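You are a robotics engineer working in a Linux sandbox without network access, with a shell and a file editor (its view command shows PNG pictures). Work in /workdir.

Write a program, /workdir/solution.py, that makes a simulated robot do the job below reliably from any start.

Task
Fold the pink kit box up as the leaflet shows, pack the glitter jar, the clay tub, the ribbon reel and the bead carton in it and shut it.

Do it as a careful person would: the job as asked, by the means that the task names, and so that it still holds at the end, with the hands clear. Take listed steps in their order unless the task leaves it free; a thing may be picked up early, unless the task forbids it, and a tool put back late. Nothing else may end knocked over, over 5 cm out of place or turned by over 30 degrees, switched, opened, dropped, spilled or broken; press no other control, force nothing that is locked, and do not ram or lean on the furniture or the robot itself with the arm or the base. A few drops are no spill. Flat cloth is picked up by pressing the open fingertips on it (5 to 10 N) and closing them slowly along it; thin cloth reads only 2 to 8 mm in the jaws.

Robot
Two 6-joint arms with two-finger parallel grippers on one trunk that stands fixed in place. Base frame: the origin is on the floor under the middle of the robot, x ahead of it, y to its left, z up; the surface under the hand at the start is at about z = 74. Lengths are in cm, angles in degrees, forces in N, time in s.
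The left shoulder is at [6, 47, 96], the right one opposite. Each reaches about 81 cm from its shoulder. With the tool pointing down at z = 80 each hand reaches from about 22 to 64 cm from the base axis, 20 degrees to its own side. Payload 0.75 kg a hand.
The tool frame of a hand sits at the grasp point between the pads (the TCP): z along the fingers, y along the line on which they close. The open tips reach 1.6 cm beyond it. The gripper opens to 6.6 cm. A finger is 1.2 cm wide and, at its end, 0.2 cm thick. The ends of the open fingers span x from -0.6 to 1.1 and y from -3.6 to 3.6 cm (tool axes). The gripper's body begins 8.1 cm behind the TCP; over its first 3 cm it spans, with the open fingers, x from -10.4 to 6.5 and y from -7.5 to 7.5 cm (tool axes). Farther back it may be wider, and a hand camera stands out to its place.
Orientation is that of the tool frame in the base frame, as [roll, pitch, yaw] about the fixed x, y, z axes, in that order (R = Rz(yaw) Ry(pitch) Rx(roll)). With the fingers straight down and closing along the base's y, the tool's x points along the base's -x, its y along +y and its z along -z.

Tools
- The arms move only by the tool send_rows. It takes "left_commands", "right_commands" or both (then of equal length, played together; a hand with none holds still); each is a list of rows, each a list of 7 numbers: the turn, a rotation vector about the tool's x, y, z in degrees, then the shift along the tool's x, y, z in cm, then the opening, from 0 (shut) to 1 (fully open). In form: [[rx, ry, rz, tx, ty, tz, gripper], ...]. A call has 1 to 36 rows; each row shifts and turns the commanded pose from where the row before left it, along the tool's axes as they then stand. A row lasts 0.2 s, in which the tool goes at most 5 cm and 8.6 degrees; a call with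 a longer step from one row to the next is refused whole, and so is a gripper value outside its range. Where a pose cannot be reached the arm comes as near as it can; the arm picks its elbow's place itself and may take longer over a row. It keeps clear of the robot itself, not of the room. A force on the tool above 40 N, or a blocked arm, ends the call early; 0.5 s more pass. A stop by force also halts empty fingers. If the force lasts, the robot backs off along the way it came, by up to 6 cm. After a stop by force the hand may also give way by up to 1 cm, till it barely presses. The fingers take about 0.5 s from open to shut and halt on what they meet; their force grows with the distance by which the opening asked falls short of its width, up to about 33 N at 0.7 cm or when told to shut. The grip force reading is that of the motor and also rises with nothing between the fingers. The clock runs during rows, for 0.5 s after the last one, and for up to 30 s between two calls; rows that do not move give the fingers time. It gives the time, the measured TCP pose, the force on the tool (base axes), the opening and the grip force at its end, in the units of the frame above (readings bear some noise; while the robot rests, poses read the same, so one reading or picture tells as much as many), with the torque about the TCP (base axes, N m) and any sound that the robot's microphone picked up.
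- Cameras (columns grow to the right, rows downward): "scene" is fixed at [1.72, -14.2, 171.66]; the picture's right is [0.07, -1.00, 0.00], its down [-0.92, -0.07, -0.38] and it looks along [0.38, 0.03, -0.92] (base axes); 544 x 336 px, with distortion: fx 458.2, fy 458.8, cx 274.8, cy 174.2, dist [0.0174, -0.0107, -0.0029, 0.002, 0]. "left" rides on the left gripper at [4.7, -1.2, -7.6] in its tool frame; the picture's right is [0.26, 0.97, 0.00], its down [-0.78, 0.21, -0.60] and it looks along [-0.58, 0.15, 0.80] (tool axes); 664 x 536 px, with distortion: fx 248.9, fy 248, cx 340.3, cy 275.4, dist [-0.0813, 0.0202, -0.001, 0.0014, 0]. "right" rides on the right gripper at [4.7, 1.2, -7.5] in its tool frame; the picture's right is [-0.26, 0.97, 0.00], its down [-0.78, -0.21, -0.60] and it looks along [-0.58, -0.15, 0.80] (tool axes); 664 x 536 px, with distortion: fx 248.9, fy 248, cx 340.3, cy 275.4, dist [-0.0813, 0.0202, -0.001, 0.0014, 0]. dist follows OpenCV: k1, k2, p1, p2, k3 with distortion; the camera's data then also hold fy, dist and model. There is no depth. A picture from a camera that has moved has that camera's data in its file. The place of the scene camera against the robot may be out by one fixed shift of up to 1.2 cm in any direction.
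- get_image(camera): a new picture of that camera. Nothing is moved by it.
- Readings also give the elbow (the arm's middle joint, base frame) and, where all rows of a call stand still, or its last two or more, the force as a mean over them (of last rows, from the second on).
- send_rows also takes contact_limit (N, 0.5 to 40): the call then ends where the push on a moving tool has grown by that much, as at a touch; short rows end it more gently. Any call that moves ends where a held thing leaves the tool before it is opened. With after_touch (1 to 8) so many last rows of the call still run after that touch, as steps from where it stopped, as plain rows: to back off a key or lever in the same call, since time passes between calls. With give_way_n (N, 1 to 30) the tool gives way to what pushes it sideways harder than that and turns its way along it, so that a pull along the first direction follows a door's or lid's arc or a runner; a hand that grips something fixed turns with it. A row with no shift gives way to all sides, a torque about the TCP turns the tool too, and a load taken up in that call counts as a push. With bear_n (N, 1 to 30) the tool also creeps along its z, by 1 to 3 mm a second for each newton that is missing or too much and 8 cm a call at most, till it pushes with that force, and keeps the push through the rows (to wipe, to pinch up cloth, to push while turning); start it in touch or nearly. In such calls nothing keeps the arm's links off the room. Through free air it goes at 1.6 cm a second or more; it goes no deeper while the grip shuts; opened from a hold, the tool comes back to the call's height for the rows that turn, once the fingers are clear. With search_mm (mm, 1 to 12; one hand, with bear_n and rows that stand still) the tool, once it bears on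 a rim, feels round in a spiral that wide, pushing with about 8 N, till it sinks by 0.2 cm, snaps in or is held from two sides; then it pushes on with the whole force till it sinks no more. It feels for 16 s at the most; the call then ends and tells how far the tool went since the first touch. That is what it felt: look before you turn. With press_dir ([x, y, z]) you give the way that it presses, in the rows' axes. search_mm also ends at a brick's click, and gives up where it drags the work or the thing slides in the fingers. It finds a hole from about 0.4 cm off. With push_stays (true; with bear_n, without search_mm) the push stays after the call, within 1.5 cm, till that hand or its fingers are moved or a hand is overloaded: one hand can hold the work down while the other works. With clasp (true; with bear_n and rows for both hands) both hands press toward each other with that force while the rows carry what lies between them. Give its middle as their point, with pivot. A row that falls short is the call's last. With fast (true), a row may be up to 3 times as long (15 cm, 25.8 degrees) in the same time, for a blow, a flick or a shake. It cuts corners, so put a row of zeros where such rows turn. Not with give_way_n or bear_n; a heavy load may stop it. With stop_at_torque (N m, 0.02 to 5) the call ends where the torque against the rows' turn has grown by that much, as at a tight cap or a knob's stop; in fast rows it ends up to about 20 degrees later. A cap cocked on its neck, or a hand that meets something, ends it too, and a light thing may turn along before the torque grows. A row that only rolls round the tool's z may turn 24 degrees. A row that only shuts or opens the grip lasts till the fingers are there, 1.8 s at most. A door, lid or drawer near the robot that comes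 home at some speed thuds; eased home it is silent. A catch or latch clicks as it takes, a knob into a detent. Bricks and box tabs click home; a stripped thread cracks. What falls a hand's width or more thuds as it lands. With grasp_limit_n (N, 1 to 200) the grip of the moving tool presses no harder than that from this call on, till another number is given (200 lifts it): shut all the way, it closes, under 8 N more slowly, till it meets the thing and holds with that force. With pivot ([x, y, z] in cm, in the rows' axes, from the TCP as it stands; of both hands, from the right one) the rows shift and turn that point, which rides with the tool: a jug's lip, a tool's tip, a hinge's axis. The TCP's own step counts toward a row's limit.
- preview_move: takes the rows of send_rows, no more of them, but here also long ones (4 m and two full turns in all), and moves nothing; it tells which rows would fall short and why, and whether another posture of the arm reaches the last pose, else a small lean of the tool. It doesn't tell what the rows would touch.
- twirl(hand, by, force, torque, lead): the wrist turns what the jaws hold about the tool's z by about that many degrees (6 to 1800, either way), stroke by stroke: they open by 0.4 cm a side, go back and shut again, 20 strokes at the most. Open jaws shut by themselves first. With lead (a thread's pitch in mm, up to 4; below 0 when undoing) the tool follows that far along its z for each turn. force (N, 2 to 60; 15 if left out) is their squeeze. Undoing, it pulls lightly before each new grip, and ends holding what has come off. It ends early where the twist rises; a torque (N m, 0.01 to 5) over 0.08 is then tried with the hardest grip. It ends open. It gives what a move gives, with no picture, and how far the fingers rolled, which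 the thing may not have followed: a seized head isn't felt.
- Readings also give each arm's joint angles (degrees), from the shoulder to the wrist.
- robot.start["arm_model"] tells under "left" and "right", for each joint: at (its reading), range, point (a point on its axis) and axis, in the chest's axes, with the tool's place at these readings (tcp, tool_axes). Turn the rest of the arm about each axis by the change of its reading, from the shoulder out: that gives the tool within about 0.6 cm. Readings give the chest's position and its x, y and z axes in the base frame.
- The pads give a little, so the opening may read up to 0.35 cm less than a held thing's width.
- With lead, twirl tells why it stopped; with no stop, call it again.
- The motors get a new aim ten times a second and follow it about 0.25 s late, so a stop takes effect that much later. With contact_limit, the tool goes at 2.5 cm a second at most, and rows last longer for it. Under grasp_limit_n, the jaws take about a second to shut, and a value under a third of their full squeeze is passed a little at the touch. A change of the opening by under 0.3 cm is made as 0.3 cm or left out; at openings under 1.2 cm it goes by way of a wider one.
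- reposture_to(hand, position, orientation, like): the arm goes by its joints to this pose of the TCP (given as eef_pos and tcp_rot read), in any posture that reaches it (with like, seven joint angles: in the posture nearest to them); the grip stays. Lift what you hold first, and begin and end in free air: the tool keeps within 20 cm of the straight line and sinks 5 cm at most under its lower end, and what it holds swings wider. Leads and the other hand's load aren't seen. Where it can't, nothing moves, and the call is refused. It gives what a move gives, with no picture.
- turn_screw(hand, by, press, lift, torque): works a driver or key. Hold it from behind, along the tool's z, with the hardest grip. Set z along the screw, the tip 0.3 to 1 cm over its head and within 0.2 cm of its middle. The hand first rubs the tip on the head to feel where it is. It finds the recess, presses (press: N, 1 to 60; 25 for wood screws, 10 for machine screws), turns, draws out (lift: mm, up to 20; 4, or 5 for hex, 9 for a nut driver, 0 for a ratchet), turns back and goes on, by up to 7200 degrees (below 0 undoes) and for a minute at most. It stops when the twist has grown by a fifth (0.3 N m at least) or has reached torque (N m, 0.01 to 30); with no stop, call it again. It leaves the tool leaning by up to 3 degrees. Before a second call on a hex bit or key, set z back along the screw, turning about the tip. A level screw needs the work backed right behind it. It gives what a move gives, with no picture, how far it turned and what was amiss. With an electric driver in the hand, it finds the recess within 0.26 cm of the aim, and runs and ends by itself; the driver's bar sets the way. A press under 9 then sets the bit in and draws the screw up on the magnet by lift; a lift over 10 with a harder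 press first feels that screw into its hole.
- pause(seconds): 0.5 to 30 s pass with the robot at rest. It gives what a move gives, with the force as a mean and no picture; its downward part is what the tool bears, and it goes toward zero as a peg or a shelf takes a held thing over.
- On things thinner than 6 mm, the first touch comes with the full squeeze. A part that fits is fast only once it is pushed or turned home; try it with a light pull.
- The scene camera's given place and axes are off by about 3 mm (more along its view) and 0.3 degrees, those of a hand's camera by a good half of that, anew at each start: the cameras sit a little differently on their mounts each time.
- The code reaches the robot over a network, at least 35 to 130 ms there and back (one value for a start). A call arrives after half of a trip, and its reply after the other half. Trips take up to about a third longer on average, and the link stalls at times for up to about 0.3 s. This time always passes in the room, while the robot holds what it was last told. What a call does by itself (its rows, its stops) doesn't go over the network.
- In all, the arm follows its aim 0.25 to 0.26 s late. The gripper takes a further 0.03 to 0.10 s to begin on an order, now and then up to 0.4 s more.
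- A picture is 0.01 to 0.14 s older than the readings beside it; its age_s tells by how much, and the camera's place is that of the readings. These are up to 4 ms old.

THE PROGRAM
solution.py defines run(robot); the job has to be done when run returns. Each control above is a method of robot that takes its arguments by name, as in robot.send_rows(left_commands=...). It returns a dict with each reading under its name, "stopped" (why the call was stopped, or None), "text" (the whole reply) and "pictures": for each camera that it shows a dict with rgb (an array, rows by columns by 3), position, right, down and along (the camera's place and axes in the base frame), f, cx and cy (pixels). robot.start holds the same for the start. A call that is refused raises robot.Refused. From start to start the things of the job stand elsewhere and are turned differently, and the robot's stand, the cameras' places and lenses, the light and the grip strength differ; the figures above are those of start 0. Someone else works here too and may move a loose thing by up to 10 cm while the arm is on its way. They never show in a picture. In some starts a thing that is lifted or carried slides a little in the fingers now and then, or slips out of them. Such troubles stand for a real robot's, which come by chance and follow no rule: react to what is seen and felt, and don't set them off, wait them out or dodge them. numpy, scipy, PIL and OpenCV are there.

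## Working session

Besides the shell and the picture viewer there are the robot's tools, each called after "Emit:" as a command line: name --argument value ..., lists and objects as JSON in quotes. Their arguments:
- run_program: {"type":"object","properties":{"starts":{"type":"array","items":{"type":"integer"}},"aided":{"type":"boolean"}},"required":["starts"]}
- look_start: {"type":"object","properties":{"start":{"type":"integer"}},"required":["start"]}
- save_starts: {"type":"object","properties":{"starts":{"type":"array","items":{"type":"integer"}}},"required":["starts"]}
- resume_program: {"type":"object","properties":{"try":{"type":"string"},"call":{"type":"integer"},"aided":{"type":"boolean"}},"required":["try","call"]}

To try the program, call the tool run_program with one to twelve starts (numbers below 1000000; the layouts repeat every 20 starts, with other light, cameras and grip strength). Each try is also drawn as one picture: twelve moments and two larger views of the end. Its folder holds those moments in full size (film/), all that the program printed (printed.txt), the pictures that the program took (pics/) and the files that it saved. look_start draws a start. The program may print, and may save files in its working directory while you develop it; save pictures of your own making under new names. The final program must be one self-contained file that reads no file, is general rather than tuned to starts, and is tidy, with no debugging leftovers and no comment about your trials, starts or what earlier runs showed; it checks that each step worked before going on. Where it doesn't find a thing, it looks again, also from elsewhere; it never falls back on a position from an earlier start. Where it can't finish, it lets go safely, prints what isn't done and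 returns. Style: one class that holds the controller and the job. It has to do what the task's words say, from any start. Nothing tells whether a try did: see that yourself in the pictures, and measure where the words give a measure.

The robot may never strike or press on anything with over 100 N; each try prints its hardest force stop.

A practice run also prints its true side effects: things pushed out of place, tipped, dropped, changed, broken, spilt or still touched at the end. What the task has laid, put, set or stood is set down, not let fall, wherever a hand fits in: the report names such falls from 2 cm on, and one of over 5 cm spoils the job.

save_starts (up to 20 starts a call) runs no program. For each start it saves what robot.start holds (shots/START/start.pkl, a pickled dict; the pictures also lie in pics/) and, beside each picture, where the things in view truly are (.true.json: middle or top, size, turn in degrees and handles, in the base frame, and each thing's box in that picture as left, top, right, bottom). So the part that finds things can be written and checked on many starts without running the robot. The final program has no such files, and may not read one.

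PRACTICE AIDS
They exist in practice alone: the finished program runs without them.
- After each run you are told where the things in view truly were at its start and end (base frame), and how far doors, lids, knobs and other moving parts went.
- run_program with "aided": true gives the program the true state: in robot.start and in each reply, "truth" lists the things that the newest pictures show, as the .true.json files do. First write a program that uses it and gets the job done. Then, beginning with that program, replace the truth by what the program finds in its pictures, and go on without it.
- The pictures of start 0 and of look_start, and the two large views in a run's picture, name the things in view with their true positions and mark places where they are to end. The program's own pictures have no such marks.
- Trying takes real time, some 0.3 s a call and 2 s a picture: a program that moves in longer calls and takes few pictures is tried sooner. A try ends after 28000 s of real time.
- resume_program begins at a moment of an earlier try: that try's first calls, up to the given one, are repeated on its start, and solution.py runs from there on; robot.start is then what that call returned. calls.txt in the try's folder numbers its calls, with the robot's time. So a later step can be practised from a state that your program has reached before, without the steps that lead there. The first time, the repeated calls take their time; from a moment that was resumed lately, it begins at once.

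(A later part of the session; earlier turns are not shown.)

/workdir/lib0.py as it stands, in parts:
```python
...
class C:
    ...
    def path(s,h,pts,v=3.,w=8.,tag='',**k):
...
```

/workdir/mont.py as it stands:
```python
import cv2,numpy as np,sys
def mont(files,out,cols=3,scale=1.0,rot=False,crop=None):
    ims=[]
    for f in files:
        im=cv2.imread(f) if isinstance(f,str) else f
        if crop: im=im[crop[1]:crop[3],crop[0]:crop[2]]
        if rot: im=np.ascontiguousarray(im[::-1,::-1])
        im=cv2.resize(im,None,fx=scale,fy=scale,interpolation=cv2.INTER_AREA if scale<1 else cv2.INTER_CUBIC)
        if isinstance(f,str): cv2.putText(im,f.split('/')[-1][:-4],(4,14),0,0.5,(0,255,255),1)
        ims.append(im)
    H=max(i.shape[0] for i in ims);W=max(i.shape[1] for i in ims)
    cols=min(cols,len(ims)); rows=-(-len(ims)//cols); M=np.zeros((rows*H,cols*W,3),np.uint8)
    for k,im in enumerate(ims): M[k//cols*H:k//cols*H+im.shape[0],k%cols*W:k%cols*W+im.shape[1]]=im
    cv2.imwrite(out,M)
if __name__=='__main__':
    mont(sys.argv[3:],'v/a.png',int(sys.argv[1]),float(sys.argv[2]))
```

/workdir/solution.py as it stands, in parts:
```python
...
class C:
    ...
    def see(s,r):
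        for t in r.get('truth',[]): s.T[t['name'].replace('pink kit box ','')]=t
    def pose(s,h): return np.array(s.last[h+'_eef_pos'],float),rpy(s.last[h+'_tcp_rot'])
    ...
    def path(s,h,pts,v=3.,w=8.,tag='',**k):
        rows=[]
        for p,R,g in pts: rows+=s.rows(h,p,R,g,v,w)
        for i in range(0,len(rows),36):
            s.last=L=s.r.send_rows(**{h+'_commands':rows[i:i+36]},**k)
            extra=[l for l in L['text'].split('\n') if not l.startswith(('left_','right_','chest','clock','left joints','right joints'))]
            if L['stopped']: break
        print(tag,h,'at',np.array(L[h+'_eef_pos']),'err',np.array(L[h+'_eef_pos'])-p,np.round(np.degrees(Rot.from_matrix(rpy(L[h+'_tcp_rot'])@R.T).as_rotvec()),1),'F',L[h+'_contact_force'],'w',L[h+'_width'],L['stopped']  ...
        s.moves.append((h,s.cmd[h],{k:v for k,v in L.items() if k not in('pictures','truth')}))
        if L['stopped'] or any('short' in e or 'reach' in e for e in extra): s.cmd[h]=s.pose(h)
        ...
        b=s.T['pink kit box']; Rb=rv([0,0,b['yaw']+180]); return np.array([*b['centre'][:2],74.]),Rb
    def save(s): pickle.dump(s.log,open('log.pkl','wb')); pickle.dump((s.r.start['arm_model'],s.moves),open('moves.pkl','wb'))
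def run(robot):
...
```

```bash
mkdir -p /workdir/src; cd /workdir/src; cat > ctl.py <<'E'
import cv2
import numpy as np

HANDS = ("left", "right")
JOINTS = [0, 1, 3, 4, 5, 6]
TABLE = 74.0
TIP = 1.6            # finger ends beyond the TCP
SPAN = 6.6           # full opening
STIFFNESS = np.array([0.9, 5.2, 4.4, 0.25, 0.85, 0.2])   # N m per degree
UP = np.array([0.0, 0.0, 1.0])


def vec(*values):
    return np.array(values, float)


def unit(v):
    v = np.asarray(v, float)
    return v / np.linalg.norm(v)


def turn(v):
    """Rotation matrix of a rotation vector in degrees."""
    return cv2.Rodrigues(np.radians(np.asarray(v, float)))[0]


def turn_of(matrix):
    """Rotation vector, in degrees, of a rotation matrix."""
    skew = vec(matrix[2, 1] - matrix[1, 2], matrix[0, 2] - matrix[2, 0], matrix[1, 0] - matrix[0, 1]) / 2
    sine, cosine = np.linalg.norm(skew), (np.trace(matrix) - 1) / 2
    if sine < 1e-4:
        return np.degrees(skew if cosine > 0 else cv2.Rodrigues(matrix)[0].ravel())
    return np.degrees(np.arctan2(sine, cosine)) * skew / sine


def from_rpy(angles):
    return turn([0, 0, angles[2]]) @ turn([0, angles[1], 0]) @ turn([angles[0], 0, 0])


def nearest_rotation(matrix):
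    u, _, v = np.linalg.svd(matrix)
    return u @ v


def tool_axes(along, closing):
    z = unit(along)
    y = unit(np.asarray(closing, float) - z * np.dot(closing, z))
    return np.c_[np.cross(y, z), y, z]


DOWN = tool_axes([0, 0, -1], [0, 1, 0])


class Unfinished(Exception):
    """A step of the job could not be done."""


class Job:
    def __init__(self, robot):
        self.robot = robot
        self.reading = robot.start
        self.model, self.command, self.aim, self.grip = {}, {}, {}, {}
        self.offset, self.lag, self.lean, self.push = {}, {}, {}, {}
        chest = np.array(robot.start["chest position"], float)
        for hand in HANDS:
            m = robot.start["arm_model"][hand]
            self.model[hand] = dict(
                at=np.array(m["at"])[JOINTS], range=np.array(m["range"])[JOINTS],
                point=np.array(m["point"])[JOINTS] + chest, axis=[unit(m["axis"][j]) for j in JOINTS],
                tcp=np.array(m["tcp"]) + chest, axes=nearest_rotation(np.array(m["tool_axes"]).T))
            self.offset[hand] = np.zeros(6)
            self.lag[hand] = np.array([[-0.1, -1.0, -0.45, -0.25, -0.3, -0.2], [0.1, 0.4, 0.5, 0.25, 0.3, 0.2]])
            self.lean[hand] = np.zeros(6)
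            self.push[hand] = np.zeros(3)
            self.grip[hand] = min(SPAN, self.reading[hand + "_width"])
            self.command[hand] = self.read_pose(hand)
            self.aim[hand] = self.pose(hand)

    # ---------------------------------------------------------------- kinematics

    def forward(self, hand, q, jacobian=False):
        m = self.model[hand]
        rot, shift, axes, points = np.eye(3), np.zeros(3), [], []
        for axis, point, angle in zip(m["axis"], m["point"], q - m["at"]):
            axes.append(rot @ axis)
            points.append(rot @ point + shift)
            step = turn(axis * angle)
            shift = shift + rot @ (point - step @ point)
            rot = rot @ step
        pos = rot @ m["tcp"] + shift
        if not jacobian:
            return pos, rot @ m["axes"]
        axes = np.array(axes)
        return pos, rot @ m["axes"], np.r_[np.radians(np.cross(axes, pos - np.array(points)).T), axes.T]

    def inverse(self, hand, pos, rot, q):
        """Joint angles near q for a TCP pose, and how far they miss it."""
        for _ in range(40):
            p, r, jac = self.forward(hand, q, True)
            miss = np.r_[pos - p, turn_of(rot @ r.T)]
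            if abs(miss).max() < 1e-3:
                break
            step = np.linalg.solve(jac.T @ jac + 1e-5 * np.eye(6), jac.T @ miss)
            q = q + step * min(1.0, 15 / abs(step).max())
        return q, abs(miss).max()

    def read_pose(self, hand):
        return np.array(self.reading[hand + "_eef_pos"], float), from_rpy(self.reading[hand + "_tcp_rot"])

    def joints(self, hand):
        """Motor angles, refined by the finer reading of the pose."""
        return self.inverse(hand, *self.read_pose(hand), np.array(self.reading[hand + "_joint angles"], float)[JOINTS])[0]

    def pose(self, hand):
        """Where the TCP truly is."""
        return self.forward(hand, self.joints(hand) + self.offset[hand])

    def force(self, hand):
        return np.array(self.reading[hand + "_contact_force"], float)

    def width(self, hand):
        return self.reading[hand + "_width"]

    # ---------------------------------------------------------------- motion

    def interpolate(self, hand, stops, step, swing):
        """Poses, row by row, through stops given as (position, axes, opening, push)."""
        (p0, r0), g0, f0 = self.aim[hand], self.grip[hand], self.push[hand]
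        track = []
        for stop in stops:
            p1, r1, g1, f1 = (list(stop) + [None] * 3)[:4]
            p1 = p0 if p1 is None else np.asarray(p1, float)
            r1 = r0 if r1 is None else r1
            g1 = g0 if g1 is None else g1
            f1 = np.zeros(3) if f1 is None else np.asarray(f1, float)
            spin = turn_of(r0.T @ r1)
            count = int(max(1, np.ceil(np.linalg.norm(p1 - p0) / step - 1e-6), np.ceil(np.linalg.norm(spin) / swing - 1e-6)))
            for s in np.arange(1, count + 1) / count:
                track.append((p0 + s * (p1 - p0), r0 @ turn(s * spin), g0 + s * (g1 - g0), f0 + s * (f1 - f0)))
            p0, r0, g0, f0 = p1, r1, g1, f1
        return track

    def rows_for(self, hand, track):
        """Rows that make the true tool follow a track despite joint offsets and friction."""
        last = self.joints(hand) + self.offset[hand]
        lean, lag, (p0, r0) = self.lean[hand], self.lag[hand], self.command[hand]
        limits, rows, states = self.model[hand]["range"], [], []
        for pos, rot, opening, push in track:
            q, miss = self.inverse(hand, pos, rot, last)
            motor = q - self.offset[hand]
            if miss > 0.05 or (motor < limits[:, 0] + 1).any() or (motor > limits[:, 1] - 1).any():
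                raise Unfinished(f"the {hand} hand cannot reach {np.round(pos, 1)} {np.round(motor)}")
            lean = np.clip(lean + (q - last) / 0.12, -1, 1)
            last = q
            motor = motor + lag.mean(0) + lean * (lag[1] - lag[0]) / 2
            if push.any():
                jac = self.forward(hand, q, True)[2]
                lever = np.degrees(jac[:3]) + np.cross(jac[3:].T, TIP * rot[:, 2]).T
                motor = motor + lever.T @ push / 100 / STIFFNESS
            p1, r1 = self.forward(hand, motor)
            spin = turn_of(r0.T @ r1)
            count = int(max(1, np.ceil(np.linalg.norm(p1 - p0) / 4.9), np.ceil(np.linalg.norm(spin) / 8.5)))
            for k in range(count):
                shift = (r0 @ turn(spin * k / count)).T @ (p1 - p0) / count
                rows.append([float(x) for x in (*spin / count, *shift, np.clip(opening / SPAN, 0, 1))])
                states.append(((p0 + (p1 - p0) * (k + 1) / count, r0 @ turn(spin * (k + 1) / count)),
                               (pos, rot), opening, push, lean, motor))
            p0, r0 = p1, r1
        return rows, states

    def play(self, paths, step=3.0, swing=7.0, free=True, **options):
        """Run paths of one hand or both; False if the robot stopped on the way."""
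        plans = {h: self.rows_for(h, self.interpolate(h, stops, step, swing)) for h, stops in paths.items()}
        length = max(len(rows) for rows, _ in plans.values())
        before = {h: self.joints(h) for h in plans}
        for rows, states in plans.values():
            while len(rows) < length:
                rows.append([0.0] * 6 + rows[-1][6:])
                states.append(states[-1])
        for first in range(0, length, 36):
            self.reading = self.robot.send_rows(
                **{h + "_commands": rows[first:first + 36] for h, (rows, _) in plans.items()}, **options)
            short = "out of reach" in self.reading["text"] or "fell short" in self.reading["text"]
            for h, (_, states) in plans.items():
                self.command[h], self.aim[h], self.grip[h], self.push[h], self.lean[h], _ = states[min(first + 36, length) - 1]
            self.note_move(plans)
            if self.reading["stopped"] or short:
                for h in plans:
                    self.command[h], self.aim[h], self.push[h] = self.read_pose(h), self.pose(h), np.zeros(3)
                return False
        if free:
            for h, (_, states) in plans.items():
                now = self.joints(h)
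                for j in np.flatnonzero((abs(self.lean[h]) == 1) & (abs(now - before[h]) > 0.1)):
                    side = int(self.lean[h][j] > 0)
                    change = states[-1][5][j] - now[j] - self.lag[h][side, j]
                    self.lag[h][side, j] += 0.8 * change
                    self.lag[h][1 - side, j] += 0.4 * change
        return True

    def move(self, hand, pos=None, rot=None, opening=None, push=None, **options):
        return self.play({hand: [(pos, rot, opening, push)]}, **options)

    def settle(self, hand, within=0.1):
        """Repeat the last aim till the tool is there."""
        for _ in range(3):
            if np.linalg.norm(self.pose(hand)[0] - self.aim[hand][0]) < within:
                return
            self.move(hand)

    def note_move(self, plans):
        pass
E
cat > dev.py <<'E'

import pickle, os
np.set_printoptions(precision=2,suppress=True,linewidth=200)
LOG=open('log.txt','w',buffering=1)
def say(*a): print(*a,file=LOG)
SHORT={'left side':'LS','right side':'RS','left front ear':'LFE','right front ear':'RFE','left back ear':'LBE','right back ear':'RBE','front wall':'FW','wall top':'WT','inner wall':'IW','back wall':'BW','lid':'LID','left lid wing':'LW','right lid wing':'RW','lid flap':'FL'}
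class Dev(Job):
    def __init__(s,robot):
        s.T={}; s.shots=[]; s.moves=[]; s.n=0; s.quiet=False
        super().__init__(robot); s.see(robot.start)
    def see(s,r):
        s.fresh=set()
        for t in r.get('truth',[]):
            n=t['name'].replace('pink kit box ',''); s.T[n]=t; s.fresh.add(n)
    def angles(s):
        b=s.T.get('pink kit box',{})
        return ' '.join(f"{SHORT[n]}={t['now']:.0f}"+('' if n in s.fresh else '?') for n,t in s.T.items() if 'now' in t and abs(t['now'])>0.5)+f" | box {b.get('centre')} yaw {(b.get('yaw',0)+360)%360-180} tilt {b.get('tilt')}"
    def note_move(s,plans):
        s.n+=1; L=s.reading; s.see(L)
        extra=[l for l in L['text'].split('\n') if not l.startswith(('left_','right_','chest','clock','left joints','right joints','stops so'))]
        for h in plans:
            p,R=s.pose(h); a=s.aim[h]
            s.moves.append((h,s.command[h],s.aim[h],s.push[h],{k:v for k,v in L.items() if k not in('pictures','truth')}))
            say(f'#{s.n} t={L["clock"]}',h[0],'at',p,'err',p-a[0],np.round(turn_of(R@a[1].T),1),'F',L[h+'_contact_force'],'w',L[h+'_width'],L[h+'_finger_force'],extra or '')
        if L.get('truth') and not s.quiet: say('      ',s.angles())
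    def pic(s,cam,tag=''):
        s.n+=1; r=s.robot.get_image(camera=cam); s.see(r); p=r['pictures'][cam]
        cv2.imwrite(f'p_{tag}_{cam}.png',p['rgb'][:,:,::-1])
        s.shots.append((tag,cam,p,{k:v for k,v in s.reading.items() if k not in('pictures','text','truth')},r.get('truth')))
        say(f'#{s.n} PIC',cam,tag,s.angles()); return p
    def true_box(s):
        b=s.T['pink kit box']; return vec(*b['centre'][:2],74.),turn([0,0,b['yaw']+180])
    def save(s):
        pickle.dump(s.shots,open('shots.pkl','wb')); pickle.dump((s.robot.start['arm_model'],s.moves),open('moves.pkl','wb'))
    def cal4(s):
        s.offset={'right':vec(0.39,0.18,-0.43,-1.18,0.49,0.86),'left':vec(-0.22,-0.7,0.46,1.26,-0.36,-0.7)}
        for h in HANDS: s.aim[h]=s.pose(h)
def run(robot):
    c=Dev(robot)
    try: exp(c)
    finally: c.save()
E
cat > ../e.py <<'E'
def exp(c):
    c.cal4(); o,B=c.true_box(); h='right'
    W=lambda *p:o+B@vec(*p)
    # observer
    c.move('left',W(9,17,9),B@tool_axes([0.1,-0.75,-0.65],[1,0,0]))
    R0=B@tool_axes([0,0,-1],[1,0,0])
    def at(tip,ang,w):
        # tip: inner finger tip (x,z); ang: closing line raised outward
        R=B@turn([0,-ang,0])@tool_axes([0,0,-1],[1,0,0])
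        return W(tip[0],-2,tip[1])+R@vec(0,w/2,-TIP),R,w
    c.move(h,*at((7.8,4),-3,6.4)); c.move(h,*at((7.8,1),-3,6.4),step=1); c.settle(h)
    c.pic('left','0')
    c.move(h,*at((7.8,.3),-3,6.4),push=[0,0,-6],free=False,step=.3)
    c.pic('left','1'); c.pic('right','1')
    for w in (5.8,5.4,5.0):
        p,R,_=at((7.8,.3),-3,max(w,5.36))
        c.move(h,p,R,w,push=[0,0,-6],free=False,grasp_limit_n=6)
    c.pic('left','2')
    for a in (2,8,15,25,35):
        c.move(h,*at((7.8,.3),a,5.3)[:2],4.5,push=[0,0,-6],free=False,swing=2)
        c.pic('left',f'a{a}')
    c.pic('right','3')
    c.move(h,opening=6.6,push=[0,0,-6],free=False); c.pic('left','4')
    c.move(h,c.aim[h][0]+[0,0,6]); c.pic('left','5')
E
cd ..; cat > mk <<'E'
#!/bin/bash
cd /workdir; cat src/ctl.py src/dev.py ${1:-e.py} > solution.py; python3 -m py_compile solution.py
E
chmod +x mk; ./mk
```

```text
(no output)
```

Emit:
run_program --starts '[4]' --aided true

```text
start 4: the program crashed; ended at 21 s after 22 calls; force stops 0; side effects: kit box is still touched; picture: runs/005_start4/film.png
truly, at the start (base frame, cm): pink kit box middle [35.5, -13.9, 74.1], turned -180.0 degrees; glitter jar middle [39.1, 19.3, 76.5], turned -94.0 degrees; pink kit box inside top [35.5, -14.1, 74.3], turned -180.0 degrees; clay tub middle [38.5, 11.3, 76.4], turned -94.0 degrees; ribbon reel middle [29.1, 20.0, 75.9], turned -94.0 degrees; bead carton middle [28.5, 12.1, 76.0], turned -94.0 degrees; kit goods board middle [33.8, 15.7, 74.4], turned -94.0 degrees; pink kit box right side middle [24.6, -14.0, 74.1], turned to 0.0 degrees (shut 90.0, open 0.0); pink kit box right front ear middle [24.5, -3.8, 74.1], turned to -0.0 degrees (shut 90.0, open 0.0); pink kit box front wall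 middle [35.4, -4.0, 74.1], turned to -0.0 degrees (shut 90.0, open 0.0); pink kit box inner wall middle [35.4, 1.2, 74.1], turned to 0.0 degrees (shut 90.0, open 0.0); pink kit box wall top middle [35.4, -1.4, 74.1], turned to -0.0 degrees (shut 90.0, open 0.0); pink kit box right back ear middle [24.6, -23.8, 74.1], turned to 0.0 degrees (shut 90.0, open 0.0); pink kit box back wall middle [35.5, -23.8, 74.1], turned to -0.0 degrees (shut 90.0, open 0.0); pink kit box left side middle [46.4, -13.8, 74.1], turned to 0.0 degrees (shut 90.0, open 0.0); pink kit box left front ear middle [46.3, -3.6, 74.1], turned to -0.0 degrees (shut 90.0, open 0.0)
truly, at the end (base frame, cm): pink kit box middle [34.8, -14.0, 74.1], turned 180.0 degrees; glitter jar middle [39.1, 19.3, 76.5], turned -94.0 degrees; pink kit box inside top [34.8, -14.2, 74.3], turned 180.0 degrees; clay tub middle [38.5, 11.3, 76.4], turned -94.0 degrees; ribbon reel middle [29.1, 20.0, 75.9], turned -94.0 degrees; bead carton middle [28.5, 12.1, 76.0], turned -94.0 degrees; pink kit box left side middle [45.7, -14.0, 74.2], turned to 0.5 degrees (shut 90.0, open 0.0); pink kit box left back ear middle [45.6, -23.9, 74.2], turned to 0.0 degrees (shut 90.0, open 0.0); pink kit box left front ear middle [45.7, -3.8, 74.2], turned to 0.0 degrees (shut 90.0, open 0.0); pink kit box back wall middle [34.7, -23.9, 74.1], turned to 0.0 degrees (shut 90.0, open 0.0); pink kit box inner wall middle [34.8, 1.1, 74.2], turned to -0.0 degrees (shut 90.0, open 0.0); pink kit box wall top middle [34.8, -1.5, 74.2], turned to -0.0 degrees (shut 90.0, open 0.0); pink kit box front wall middle [34.8, -4.1, 74.2], turned to 0.0 degrees (shut 90.0, open 0.0); pink kit box left lid wing middle [44.6, -33.6, 74.2], turned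 to 0.0 degrees (shut 90.0, open 0.0); kit goods board middle [33.8, 15.7, 74.4], turned -94.0 degrees; pink kit box lid middle [34.7, -33.3, 74.1], turned to -0.0 degrees (shut 90.0, open 0.0)
truly, parts that move: pink kit box right side turns from 90 (shut) to 0 (open) degrees: 0 at the start, 0 to 0 on the way, 0 at the end; pink kit box right front ear turns from 90 (shut) to 0 (open) degrees: -0 at the start, -0 to -0 on the way, -0 at the end; pink kit box front wall turns from 90 (shut) to 0 (open) degrees: -0 at the start, -0 to -0 on the way, 0 at the end; pink kit box inner wall turns from 90 (shut) to 0 (open) degrees: 0 at the start, 0 to 0 on the way, -0 at the end; pink kit box wall top turns from 90 (shut) to 0 (open) degrees: -0 at the start, -0 to -0 on the way, -0 at the end; pink kit box right back ear turns from 90 (shut) to 0 (open) degrees: 0 at the start, 0 to 0 on the way, 0 at the end; pink kit box back wall turns from 90 (shut) to 0 (open) degrees: -0 at the start, -0 to -0 on the way, 0 at the end; pink kit box left side turns from 90 (shut) to 0 (open) degrees: 0 at the start, 0 to 4.6 on the way, 0.5 at the end
Traceback (most recent call last):
  File "solution.py", line 252, in run
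    try: exp(c)
         ~~~^^^
  File "solution.py", line 273, in exp
    c.move(h,*at((7.8,.3),a,5.3)[:2],4.5,push=[0,0,-6],free=False,swing=2)
    ~~~~~~^^^^^^^^^^^^^^^^^^^^^^^^^^^^^^^^^^^^^^^^^^^^^^^^^^^^^^^^^^^^^^^^
  File "solution.py", line 202, in move
    return self.play({hand: [(pos, rot, opening, push)]}, **options)
           ~~~~~~~~~^^^^^^^^^^^^^^^^^^^^^^^^^^^^^^^^^^^^^^^^^^^^^^^^
  File "solution.py", line 173, in play
    plans = {h: self.rows_for(h, self.interpolate(h, stops, step, swing)) for h, stops in paths.items()}
                ~~~~~~~~~~~~~^^^^^^^^^^^^^^^^^^^^^^^^^^^^^^^^^^^^^^^^^^^^
  File "solution.py", line 152, in rows_for
    raise Unfinished(f"the {hand} hand cannot reach {np.round(pos, 1)} {np.round(motor)}")
<run_path>.Unfinished: the right hand cannot reach [ 44.8 -15.9  77. ] [ 46.  36. 102. -45.  29. 174.]
```

```bash
cd /workdir; cat > sh <<'E'
#!/usr/bin/env python3
import sys,glob,os
sys.path.insert(0,'/workdir')
from mont import mont
# sh RUN cols scale tags...
d=sorted(glob.glob(f'/workdir/runs/{sys.argv[1]}*'))[-1]
fs=sorted(glob.glob(d+'/p_*.png'),key=os.path.getmtime)
if sys.argv[4:]: fs=[f for t in sys.argv[4:] for f in sorted(glob.glob(f'{d}/p_{t}*.png'),key=os.path.getmtime)]
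import cv2
ims=[]
for f in fs:
    im=cv2.imread(f)
    if 'scene' not in f: im=im[::-1,::-1].copy()
    cv2.putText(im,f.split('/')[-1][2:-4],(5,24),0,.8,(0,255,255),2); ims.append(im)
mont(ims,'/workdir/v/a.png',int(sys.argv[2]),float(sys.argv[3]))
E
chmod +x sh; cut -c1-170 runs/005_start4/log.txt; ./sh 005 3 0.8 1_ 2_ a8 a15 a25
```

```text
#1 t=3.4 l at [44.48  3.19 83.14] err [-0.02  0.09  0.14] [-0.  0.  0.] F [-3.3, 2.4, 1.6] w 6.61 0.1 
        | box [35.5, -13.9, 74.1] yaw 0.0 tilt 0
#2 t=6.6 r at [ 46.86 -15.74  79.53] err [0.28 0.16 0.1 ] [ 0.5  0.3 -0.2] F [-5.6, -3.6, 1.6] w 6.61 0.0 
        | box [35.5, -13.9, 74.1] yaw 0.0 tilt 0
#3 t=7.8 r at [ 46.68 -15.81  76.46] err [0.1  0.09 0.03] [ 0.2  0.1 -0. ] F [-0.3, -0.5, 1.5] w 6.61 0.1 
        | box [35.5, -13.9, 74.1] yaw 0.0 tilt 0
#4 t=8.6 r at [ 46.5  -15.89  76.18] err [-0.08  0.01 -0.25] [-0.1  0.1 -0. ] F [5.0, 3.8, -2.1] w 6.61 0.0 
        | box [35.5, -13.9, 74.1] yaw 0.0 tilt 0
#5 t=9.4 r at [ 46.32 -16.    76.14] err [-0.26 -0.1  -0.29] [-0.4  0.5  0.4] F [2.6, 1.1, -2.3] w 6.61 0.1 
        | box [35.5, -13.9, 74.1] yaw 0.0 tilt 0
#6 t=10.2 r at [ 46.43 -15.83  76.15] err [-0.15  0.07 -0.28] [0.1 0.1 0.2] F [3.2, 2.6, -1.9] w 6.61 0.1 
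        | box [35.5, -13.9, 74.1] yaw 0.0 tilt 0
#7 PIC left 0  | box [35.5, -13.9, 74.1] yaw 0.0 tilt 0
#8 t=11.4 r at [ 46.43 -15.95  75.77] err [-0.15 -0.05  0.04] [-0.3  0.1 -0. ] F [-4.4, -4.3, 8.5] w 6.55 0.0 
        | box [35.5, -13.9, 74.1] yaw 0.0 tilt 0
#9 PIC left 1  | box [35.5, -13.9, 74.1] yaw 0.0 tilt 0
#10 PIC right 1  | box [35.5, -13.9, 74.1] yaw 0.0 tilt 0
#11 t=12.9 r at [ 46.28 -16.04  75.76] err [ 0.   -0.14  0.01] [-0.1 -0.1 -0.1] F [3.2, 1.7, 1.4] w 5.96 0.6 
        | box [35.4, -13.9, 74.2] yaw 0.0 tilt 0
#12 t=14.2 r at [ 46.11 -16.06  75.76] err [ 0.03 -0.16  0.  ] [-0.1 -0.1 -0.3] F [7.6, 4.0, 4.3] w 5.35 0.1 
        | box [35.4, -13.9, 74.1] yaw 0.0 tilt 0
#13 t=15.5 r at [ 46.07 -16.05  75.76] err [ 0.01 -0.15  0.  ] [-0.1 -0.1 -0.3] F [2.1, 0.2, 3.2] w 5.15 3.0 
        | box [35.4, -13.9, 74.1] yaw 0.0 tilt 0
#14 PIC left 2  | box [35.4, -13.9, 74.1] yaw 0.0 tilt 0
#15 t=16.8 r at [ 45.82 -16.13  75.96] err [-0.07 -0.23 -0.03] [ 0.   0.4 -0.5] F [6.3, 4.6, 5.3] w 4.59 5.2 
       LS=5 | box [35.0, -13.9, 74.1] yaw 0.0 tilt 0
#16 PIC left a2 LS=5 | box [35.0, -13.9, 74.1] yaw 0.0 tilt 0
#17 t=18.1 r at [ 45.52 -16.2   76.16] err [-0.18 -0.3  -0.09] [ 0.2  0.4 -0.6] F [4.9, 2.8, 4.3] w 4.42 0.0 
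        | box [34.9, -13.9, 74.1] yaw 0.0 tilt 0
#18 PIC left a8  | box [34.9, -13.9, 74.1] yaw 0.0 tilt 0
#19 t=19.6 r at [ 45.22 -16.21  76.42] err [-0.23 -0.31 -0.11] [ 0.6  0.8 -0.8] F [4.9, 4.0, 3.0] w 4.4 0.0 
        | box [34.9, -14.0, 74.1] yaw 0.0 tilt 0
#20 PIC left a15  | box [34.9, -14.0, 74.1] yaw 0.0 tilt 0
#21 t=21.3 r at [ 44.73 -16.27  76.7 ] err [-0.3  -0.37 -0.17] [ 0.5  1.1 -1.3] F [5.4, 3.8, 2.6] w 4.4 0.0 
        | box [34.8, -14.0, 74.1] yaw 0.0 tilt 0
#22 PIC left a25  | box [34.8, -14.0, 74.1] yaw 0.0 tilt 0
```

View /workdir/v/a.png

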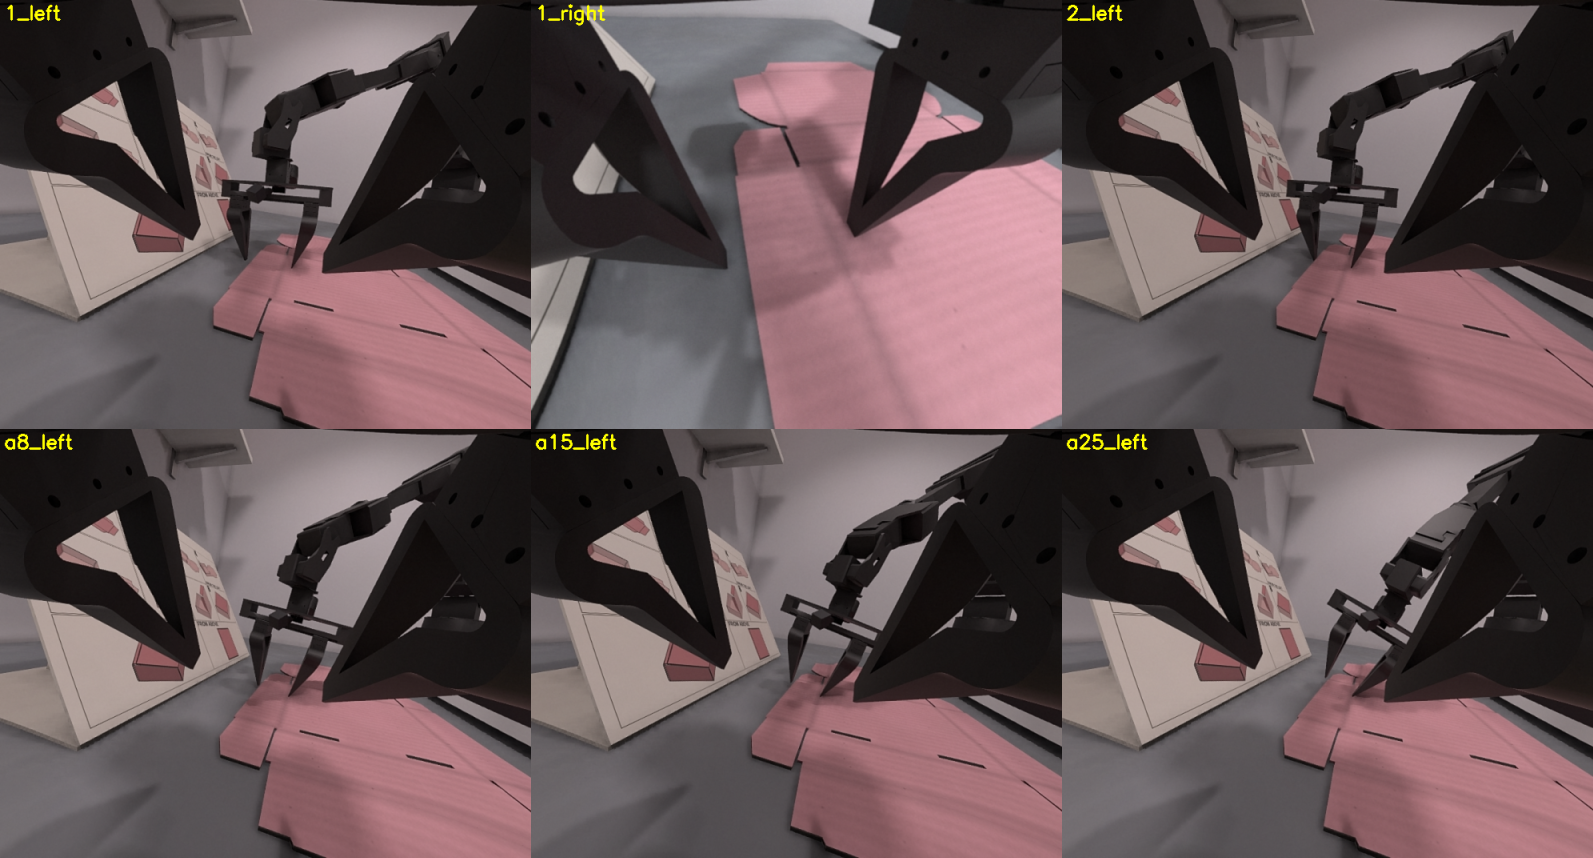

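```bash
cd /workdir; cat > e.py <<'E'
def exp(c):
    c.cal4(); o,B=c.true_box(); h='right'
    W=lambda *p:o+B@vec(*p)
    c.move('left',W(11,10,6),B@tool_axes([0.1,-0.75,-0.65],[1,0,0]))
    def at(tip,ang,w):
        R=B@turn([0,-ang,0])@tool_axes([0,0,-1],[-1,0,0])
        return W(tip[0],-2,tip[1])+R@vec(0,-w/2,-TIP),R,w
    X=7.2
    c.move(h,*at((X,4),-3,6.6)); c.move(h,*at((X,1),-3,6.6),step=1)
    c.pic('left','0')
    P=[0,0,-12]
    c.move(h,*at((X,.3),-3,6.6),push=P,free=False,step=.3)
    c.move(h,*at((X,.3),-3,6.0)[:2],4.0,push=P,free=False,grasp_limit_n=3,step=.1)
    c.move(h,push=P,free=False)
    c.pic('left','2')
    for a in (0,3,8,15,22,30,38):
        w=c.width(h)
        c.move(h,*at((X,.3),a,w)[:2],4.0,push=P,free=False,swing=2)
        if a in(8,22,38): c.pic('left',f'a{a}')
    c.pic('right','3')
    c.move(h,opening=6.6,push=P,free=False); c.pic('left','4')
    c.move(h,c.aim[h][0]+[0,0,6]); c.pic('left','5')
E
./mk
```

```text
(no output)
```

Emit:
run_program --starts '[4]' --aided true

```text
start 4: the program ran to its end; ended at 24 s after 23 calls; force stops 0; side effects: none; picture: runs/006_start4/film.png
truly, at the start (base frame, cm): pink kit box middle [35.5, -13.9, 74.1], turned -180.0 degrees; glitter jar middle [39.1, 19.3, 76.5], turned -94.0 degrees; pink kit box inside top [35.5, -14.1, 74.3], turned -180.0 degrees; clay tub middle [38.5, 11.3, 76.4], turned -94.0 degrees; ribbon reel middle [29.1, 20.0, 75.9], turned -94.0 degrees; bead carton middle [28.5, 12.1, 76.0], turned -94.0 degrees; kit goods board middle [33.8, 15.7, 74.4], turned -94.0 degrees; pink kit box right side middle [24.6, -14.0, 74.1], turned to 0.0 degrees (shut 90.0, open 0.0); pink kit box right front ear middle [24.5, -3.8, 74.1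], turned to -0.0 degrees (shut 90.0, open 0.0); pink kit box front wall middle [35.4, -4.0, 74.1], turned to -0.0 degrees (shut 90.0, open 0.0); pink kit box inner wall middle [35.4, 1.2, 74.1], turned to 0.0 degrees (shut 90.0, open 0.0); pink kit box wall top middle [35.4, -1.4, 74.1], turned to -0.0 degrees (shut 90.0, open 0.0); pink kit box right back ear middle [24.6, -23.8, 74.1], turned to 0.0 degrees (shut 90.0, open 0.0); pink kit box back wall middle [35.5, -23.8, 74.1], turned to -0.0 degrees (shut 90.0, open 0.0); pink kit box left side middle [46.4, -13.8, 74.1], turned to 0.0 degrees (shut 90.0, open 0.0); pink kit box left front ear middle [46.3, -3.6, 74.1], turned to -0.0 degrees (shut 90.0, open 0.0)
truly, at the end (base frame, cm): pink kit box middle [34.2, -14.1, 74.2], turned 179.0 degrees; glitter jar middle [39.1, 19.3, 76.5], turned -94.0 degrees; pink kit box inside top [34.2, -14.2, 74.3], turned 179.0 degrees; clay tub middle [38.5, 11.3, 76.4], turned -94.0 degrees; ribbon reel middle [29.1, 20.0, 75.9], turned -94.0 degrees; bead carton middle [28.5, 12.1, 76.0], turned -94.0 degrees; pink kit box left front ear middle [45.3, -4.1, 74.2], turned to 0.0 degrees (shut 90.0, open 0.0); pink kit box left side middle [45.1, -14.2, 74.2], turned to 0.3 degrees (shut 90.0, open 0.0); pink kit box left back ear middle [44.9, -24.1, 74.2], turned to 0.0 degrees (shut 90.0, open 0.0); pink kit box front wall middle [34.4, -4.1, 74.2], turned to 0.1 degrees (shut 90.0, open 0.0); pink kit box wall top middle [34.4, -1.5, 74.2], turned to -0.0 degrees (shut 90.0, open 0.0); pink kit box inner wall middle [34.5, 1.0, 74.2], turned to -0.0 degrees (shut 90.0, open 0.0); pink kit box back wall middle [34.1, -24.0, 74.2], turned to 0.0 degrees (shut 90.0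, open 0.0); pink kit box left lid wing middle [43.8, -33.8, 74.2], turned to 0.0 degrees (shut 90.0, open 0.0); pink kit box lid middle [33.9, -33.4, 74.2], turned to -0.0 degrees (shut 90.0, open 0.0); leaflet middle [65.4, -17.8, 87.3], turned -89.0 degrees
truly, parts that move: pink kit box right side turns from 90 (shut) to 0 (open) degrees: 0 at the start, 0 to 0 on the way, 0 at the end; pink kit box right front ear turns from 90 (shut) to 0 (open) degrees: -0 at the start, -0 to -0 on the way, -0 at the end; pink kit box front wall turns from 90 (shut) to 0 (open) degrees: -0 at the start, -0 to 0.1 on the way, 0.1 at the end; pink kit box inner wall turns from 90 (shut) to 0 (open) degrees: 0 at the start, 0 to 0 on the way, -0 at the end; pink kit box wall top turns from 90 (shut) to 0 (open) degrees: -0 at the start, -0 to -0 on the way, -0 at the end; pink kit box right back ear turns from 90 (shut) to 0 (open) degrees: 0 at the start, 0 to 0 on the way, 0 at the end; pink kit box back wall turns from 90 (shut) to 0 (open) degrees: -0 at the start, -0 to -0 on the way, 0 at the end; pink kit box left side turns from 90 (shut) to 0 (open) degrees: 0 at the start, 0 to 5.9 on the way, 0.3 at the end
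```

```bash
cd /workdir; cat > lg <<'E'
#!/bin/bash
d=$(ls -d /workdir/runs/${1}* | tail -1)
python3 - "$d" "${2:-0}" "${3:-100000}" <<'P'
import sys,re
L=open(sys.argv[1]+'/log.txt').read().split('\n'); out=[]
for l in L:
    if l.startswith('    ') and out: out[-1]+=' ||'+l.strip()
    else: out.append(l)
n=0
for l in out:
    m=re.match(r'#(\d+)',l)
    if m: n=int(m.group(1))
    if int(sys.argv[2])<=n<=int(sys.argv[3]): print(re.sub(r'\[ ','[',re.sub(r' +',' ',l)).replace(', ',' ')[:260])
P
E
chmod +x lg; ./lg 006; ./sh 006 3 0.8 2_ a8 a22 a38 3_ 5_
```

```text
#1 t=3.5 l at [46.51 -3.84 80.11] err [0.01 0.06 0.11] [-0.3 0.1 -0.1] F [-4.1 3.7 2.2] w 6.61 0.1 ||| box [35.5 -13.9 74.1] yaw 0.0 tilt 0
#2 t=6.7 r at [45.93 -15.6 79.63] err [-0.15 0.3 0.21] [0.5 0.4 0. ] F [-3.7 -3.8 1.0] w 6.61 0.1 ||| box [35.5 -13.9 74.1] yaw 0.0 tilt 0
#3 t=7.9 r at [45.98 -15.74 76.32] err [-0.1 0.16 -0.11] [0.3 0.2 0.2] F [1.0 1.0 1.4] w 6.61 0.1 ||| box [35.5 -13.9 74.1] yaw 0.0 tilt 0
#4 PIC left 0 | box [35.5 -13.9 74.1] yaw 0.0 tilt 0
#5 t=9.2 r at [45.96 -15.96 75.74] err [-0.12 -0.06 0.01] [-0.2 -0.1 -0.2] F [-5.9 -3.2 19.6] w 6.5 0.0 ||| box [35.5 -13.9 74.1] yaw 0.0 tilt 0
#6 t=10.3 r at [46.08 -16. 75.76] err [0.3 -0.1 0.02] [0.1 -0.3 -0. ] F [8.4 4.9 7.4] w 5.74 1.6 ||| box [35.7 -13.9 74.1] yaw 0.0 tilt 0
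#7 t=11.1 r at [45.96 -16.08 75.74] err [0.18 -0.18 -0. ] [0. -0.2 -0.2] F [3.5 0.8 4.9] w 5.74 1.7 ||| box [35.6 -13.9 74.2] yaw 0.0 tilt 0
#8 PIC left 2 | box [35.6 -13.9 74.1] yaw 0.0 tilt 0
#9 t=12.2 r at [45.91 -16.11 75.9 ] err [0.34 -0.21 0. ] [0.4 -0.3 -0.2] F [7.5 3.9 7.7] w 5.35 7.6 ||LS=4 | box [35.5 -13.9 74.1] yaw 0.0 tilt 0
#10 t=13.2 r at [45.67 -16.22 76.04] err [0.39 -0.32 0. ] [0.3 -0. -0.6] F [8.4 4.1 7.5] w 5.07 3.8 ||LS=6 | box [35.2 -13.9 74.1] yaw 0.0 tilt 0
#11 t=15.0 r at [44.87 -16.2 76.13] err [-0.12 -0.3 -0.11] [0.1 0.8 -0.6] F [3.9 0.4 5.7] w 3.89 0.1 ||| box [35.1 -13.9 74.1] yaw -1.0 tilt 0
#12 PIC left a8 | box [35.1 -13.9 74.1] yaw -1.0 tilt 0
#13 t=16.6 r at [44.39 -16.3 76.34] err [0.23 -0.4 -0.01] [0.8 0.9 -1.2] F [7.2 3.5 6.3] w 3.84 0.1 ||| box [34.9 -14.0 74.1] yaw -1.0 tilt 0
#14 t=18.0 r at [44.06 -16.34 76.54] err [0.18 -0.44 0.03] [0.9 1. -1.7] F [5.6 1.7 7.3] w 3.84 0.1 ||| box [34.8 -14.0 74.1] yaw -1.0 tilt 0
#15 PIC left a22 | box [34.8 -14.0 74.1] yaw -1.0 tilt 0
#16 t=19.5 r at [43.7 -16.35 76.71] err [0.14 -0.45 0.07] [1.2 1.1 -2.2] F [5.3 2.6 7.2] w 3.81 0.0 ||| box [34.7 -14.0 74.1] yaw -1.0 tilt 0
#17 t=20.9 r at [43.4 -16.33 76.81] err [0.18 -0.43 0.08] [0.9 1.1 -2.1] F [0.0 -2.0 18.6] w 3.75 0.1 ||| box [34.7 -14.0 74.1] yaw -1.0 tilt 0
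#18 PIC left a38 | box [34.7 -14.0 74.1] yaw -1.0 tilt 0
#19 PIC right 3 | box [34.7 -14.0 74.1] yaw -1.0 tilt 0
#20 t=22.9 r at [44.18 -16.39 77.73] err [0.96 -0.49 1. ] [1.1 -0. -2.2] F [2.6 1.1 6.8] w 6.47 0.1 ||| box [34.5 -13.9 74.1] yaw -1.0 tilt 0
#21 PIC left 4 | box [34.5 -13.9 74.1] yaw -1.0 tilt 0
#22 t=24.0 r at [43.25 -15.88 82.64] err [0.03 0.02 -0.1 ] [-0.2 0.1 0.1] F [0.8 0.4 -3.0] w 6.58 0.1 ||| box [34.2 -14.1 74.2] yaw -1.0 tilt 0
#23 PIC left 5 | box [34.2 -14.1 74.2] yaw -1.0 tilt 0
```

View /workdir/v/a.png

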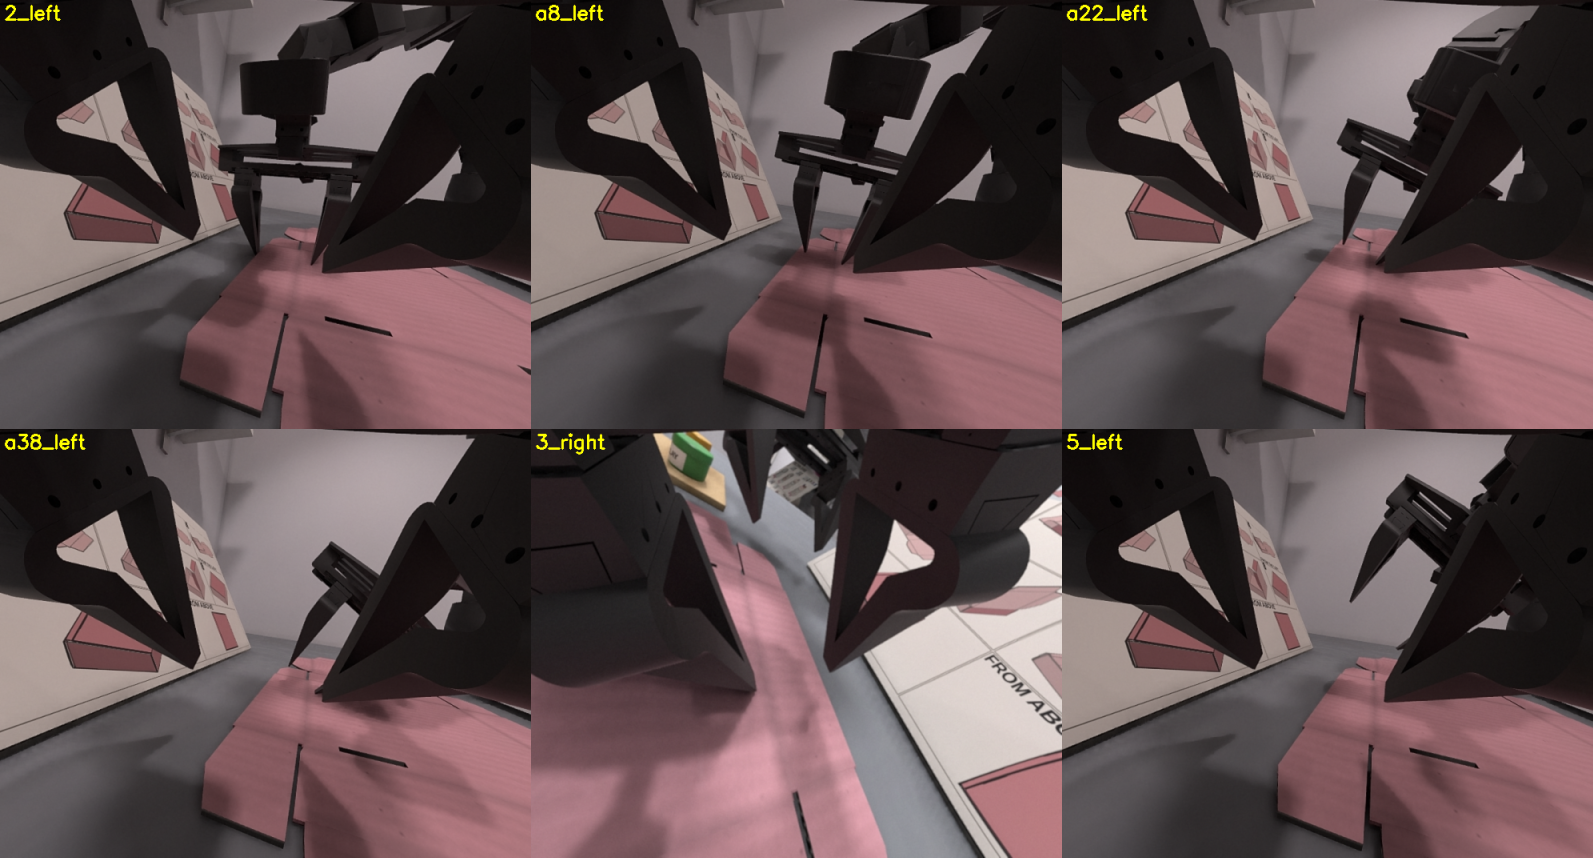

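```bash
cd /workdir; cat > e.py <<'E'
def exp(c):
    c.cal4(); o,B=c.true_box()
    W=lambda *p:o+B@vec(*p)
    R=B@tool_axes([0,0,-1],[-1,0,0]); P=[0,0,-10]
    c.move('right',W(0,-2,4),R); c.move('right',W(0,-2,1.9),push=P,free=False,step=.5)
    c.move('right',W(0,-9,1.9),push=P,free=False,step=1)
    c.move('right',W(0,-9,6),step=1); c.pic('right','a')
    o,B=c.true_box()
    R=B@tool_axes([0,0,-1],[0,1,0])
    c.move('right',W(0,0,4),R); c.move('right',W(0,0,1.9),push=[0,0,-14],free=False,step=.5)
    def at(y,z,lean,w=6.6):
        R=B@turn([-lean,0,0])@tool_axes([0,0,-1],[0,1,0])
        return W(0,y,z)+R@vec(0,-w/2,-TIP),R,w
    h='left'
    c.move(h,*at(18.3,4,45)); c.move(h,*at(18.3,.6,45),step=1); c.pic('left','b')
    for y in (18.3,17.6,17.2,16.9,16.6,16.2,15.8):
        c.move(h,*at(y,.14,45),push=[0,0,-3],free=False,step=.3)
    c.pic('left','c')
    for z in (.4,.7,1.0,1.5):
        c.move(h,*at(15.8,z,45),free=False,step=.2)
    c.pic('left','d');c.pic('right','d')
E
./mk
```

```text
(no output)
```

Emit:
run_program --starts '[4]' --aided true

```text
start 4: the program ran to its end; ended at 29 s after 24 calls; force stops 0; side effects: kit box is still touched; kit box inner is still touched; picture: runs/007_start4/film.png
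truly, at the start (base frame, cm): pink kit box middle [35.5, -13.9, 74.1], turned -180.0 degrees; glitter jar middle [39.1, 19.3, 76.5], turned -94.0 degrees; pink kit box inside top [35.5, -14.1, 74.3], turned -180.0 degrees; clay tub middle [38.5, 11.3, 76.4], turned -94.0 degrees; ribbon reel middle [29.1, 20.0, 75.9], turned -94.0 degrees; bead carton middle [28.5, 12.1, 76.0], turned -94.0 degrees; kit goods board middle [33.8, 15.7, 74.4], turned -94.0 degrees; pink kit box right side middle [24.6, -14.0, 74.1], turned to 0.0 degrees (shut 90.0, open 0.0); pink kit box right front ear middle [24.5, -3.8, 74.1], turned to -0.0 degrees (shut 90.0, open 0.0); pink kit box front wall middle [35.4, -4.0, 74.1], turned to -0.0 degrees (shut 90.0, open 0.0); pink kit box inner wall middle [35.4, 1.2, 74.1], turned to 0.0 degrees (shut 90.0, open 0.0); pink kit box wall top middle [35.4, -1.4, 74.1], turned to -0.0 degrees (shut 90.0, open 0.0); pink kit box right back ear middle [24.6, -23.8, 74.1], turned to 0.0 degrees (shut 90.0, open 0.0); pink kit box back wall middle [35.5, -23.8, 74.1], turned to -0.0 degrees (shut 90.0, open 0.0); pink kit box left side middle [46.4, -13.8, 74.1], turned to 0.0 degrees (shut 90.0, open 0.0); pink kit box left front ear middle [46.3, -3.6, 74.1], turned to -0.0 degrees (shut 90.0, open 0.0)
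truly, at the end (base frame, cm): pink kit box middle [35.4, -18.9, 74.1], turned -178.0 degrees; pink kit box inside top [35.4, -19.1, 74.3], turned -178.0 degrees; ribbon reel middle [29.1, 20.0, 75.9], turned -94.0 degrees; bead carton middle [28.5, 12.1, 76.0], turned -94.0 degrees; pink kit box inner wall middle [34.8, -3.8, 74.2], turned to -0.0 degrees (shut 90.0, open 0.0); pink kit box wall top middle [34.9, -6.4, 74.2], turned to -0.0 degrees (shut 90.0, open 0.0); pink kit box front wall middle [35.0, -9.0, 74.2], turned to 0.0 degrees (shut 90.0, open 0.0); pink kit box back wall middle [35.8, -28.8, 74.1], turned to 0.0 degrees (shut 90.0, open 0.0); pink kit box right side middle [24.5, -19.3, 74.2], turned to 0.0 degrees (shut 90.0, open 0.0); pink kit box left side middle [46.3, -18.4, 74.2], turned to 0.0 degrees (shut 90.0, open 0.0); pink kit box left front ear middle [45.9, -8.3, 74.2], turned to 0.0 degrees (shut 90.0, open 0.0); pink kit box right front ear middle [24.1, -9.2, 74.2], turned to 0.0 degrees (shut 90.0, open 0.0); pink kit box right back ear middle [24.9, -29.2, 74.2], turned to 0.0 degrees (shut 90.0, open 0.0); pink kit box left back ear middle [46.7, -28.3, 74.2], turned to 0.0 degrees (shut 90.0, open 0.0); kit goods board middle [33.8, 15.7, 74.4], turned -94.0 degrees; pink kit box lid middle [36.2, -38.2, 74.1], turned to -0.0 degrees (shut 90.0, open 0.0)
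truly, parts that move: pink kit box right side turns from 90 (shut) to 0 (open) degrees: 0 at the start, 0 to 0 on the way, 0 at the end; pink kit box right front ear turns from 90 (shut) to 0 (open) degrees: -0 at the start, -0 to -0 on the way, 0 at the end; pink kit box front wall turns from 90 (shut) to 0 (open) degrees: -0 at the start, -0 to -0 on the way, 0 at the end; pink kit box inner wall turns from 90 (shut) to 0 (open) degrees: 0 at the start, 0 to 0 on the way, -0 at the end; pink kit box wall top turns from 90 (shut) to 0 (open) degrees: -0 at the start, -0 to -0 on the way, -0 at the end; pink kit box right back ear turns from 90 (shut) to 0 (open) degrees: 0 at the start, 0 to 0 on the way, 0 at the end; pink kit box back wall turns from 90 (shut) to 0 (open) degrees: -0 at the start, -0 to -0 on the way, 0 at the end; pink kit box left side turns from 90 (shut) to 0 (open) degrees: 0 at the start, 0 to 0 on the way, 0 at the end
```

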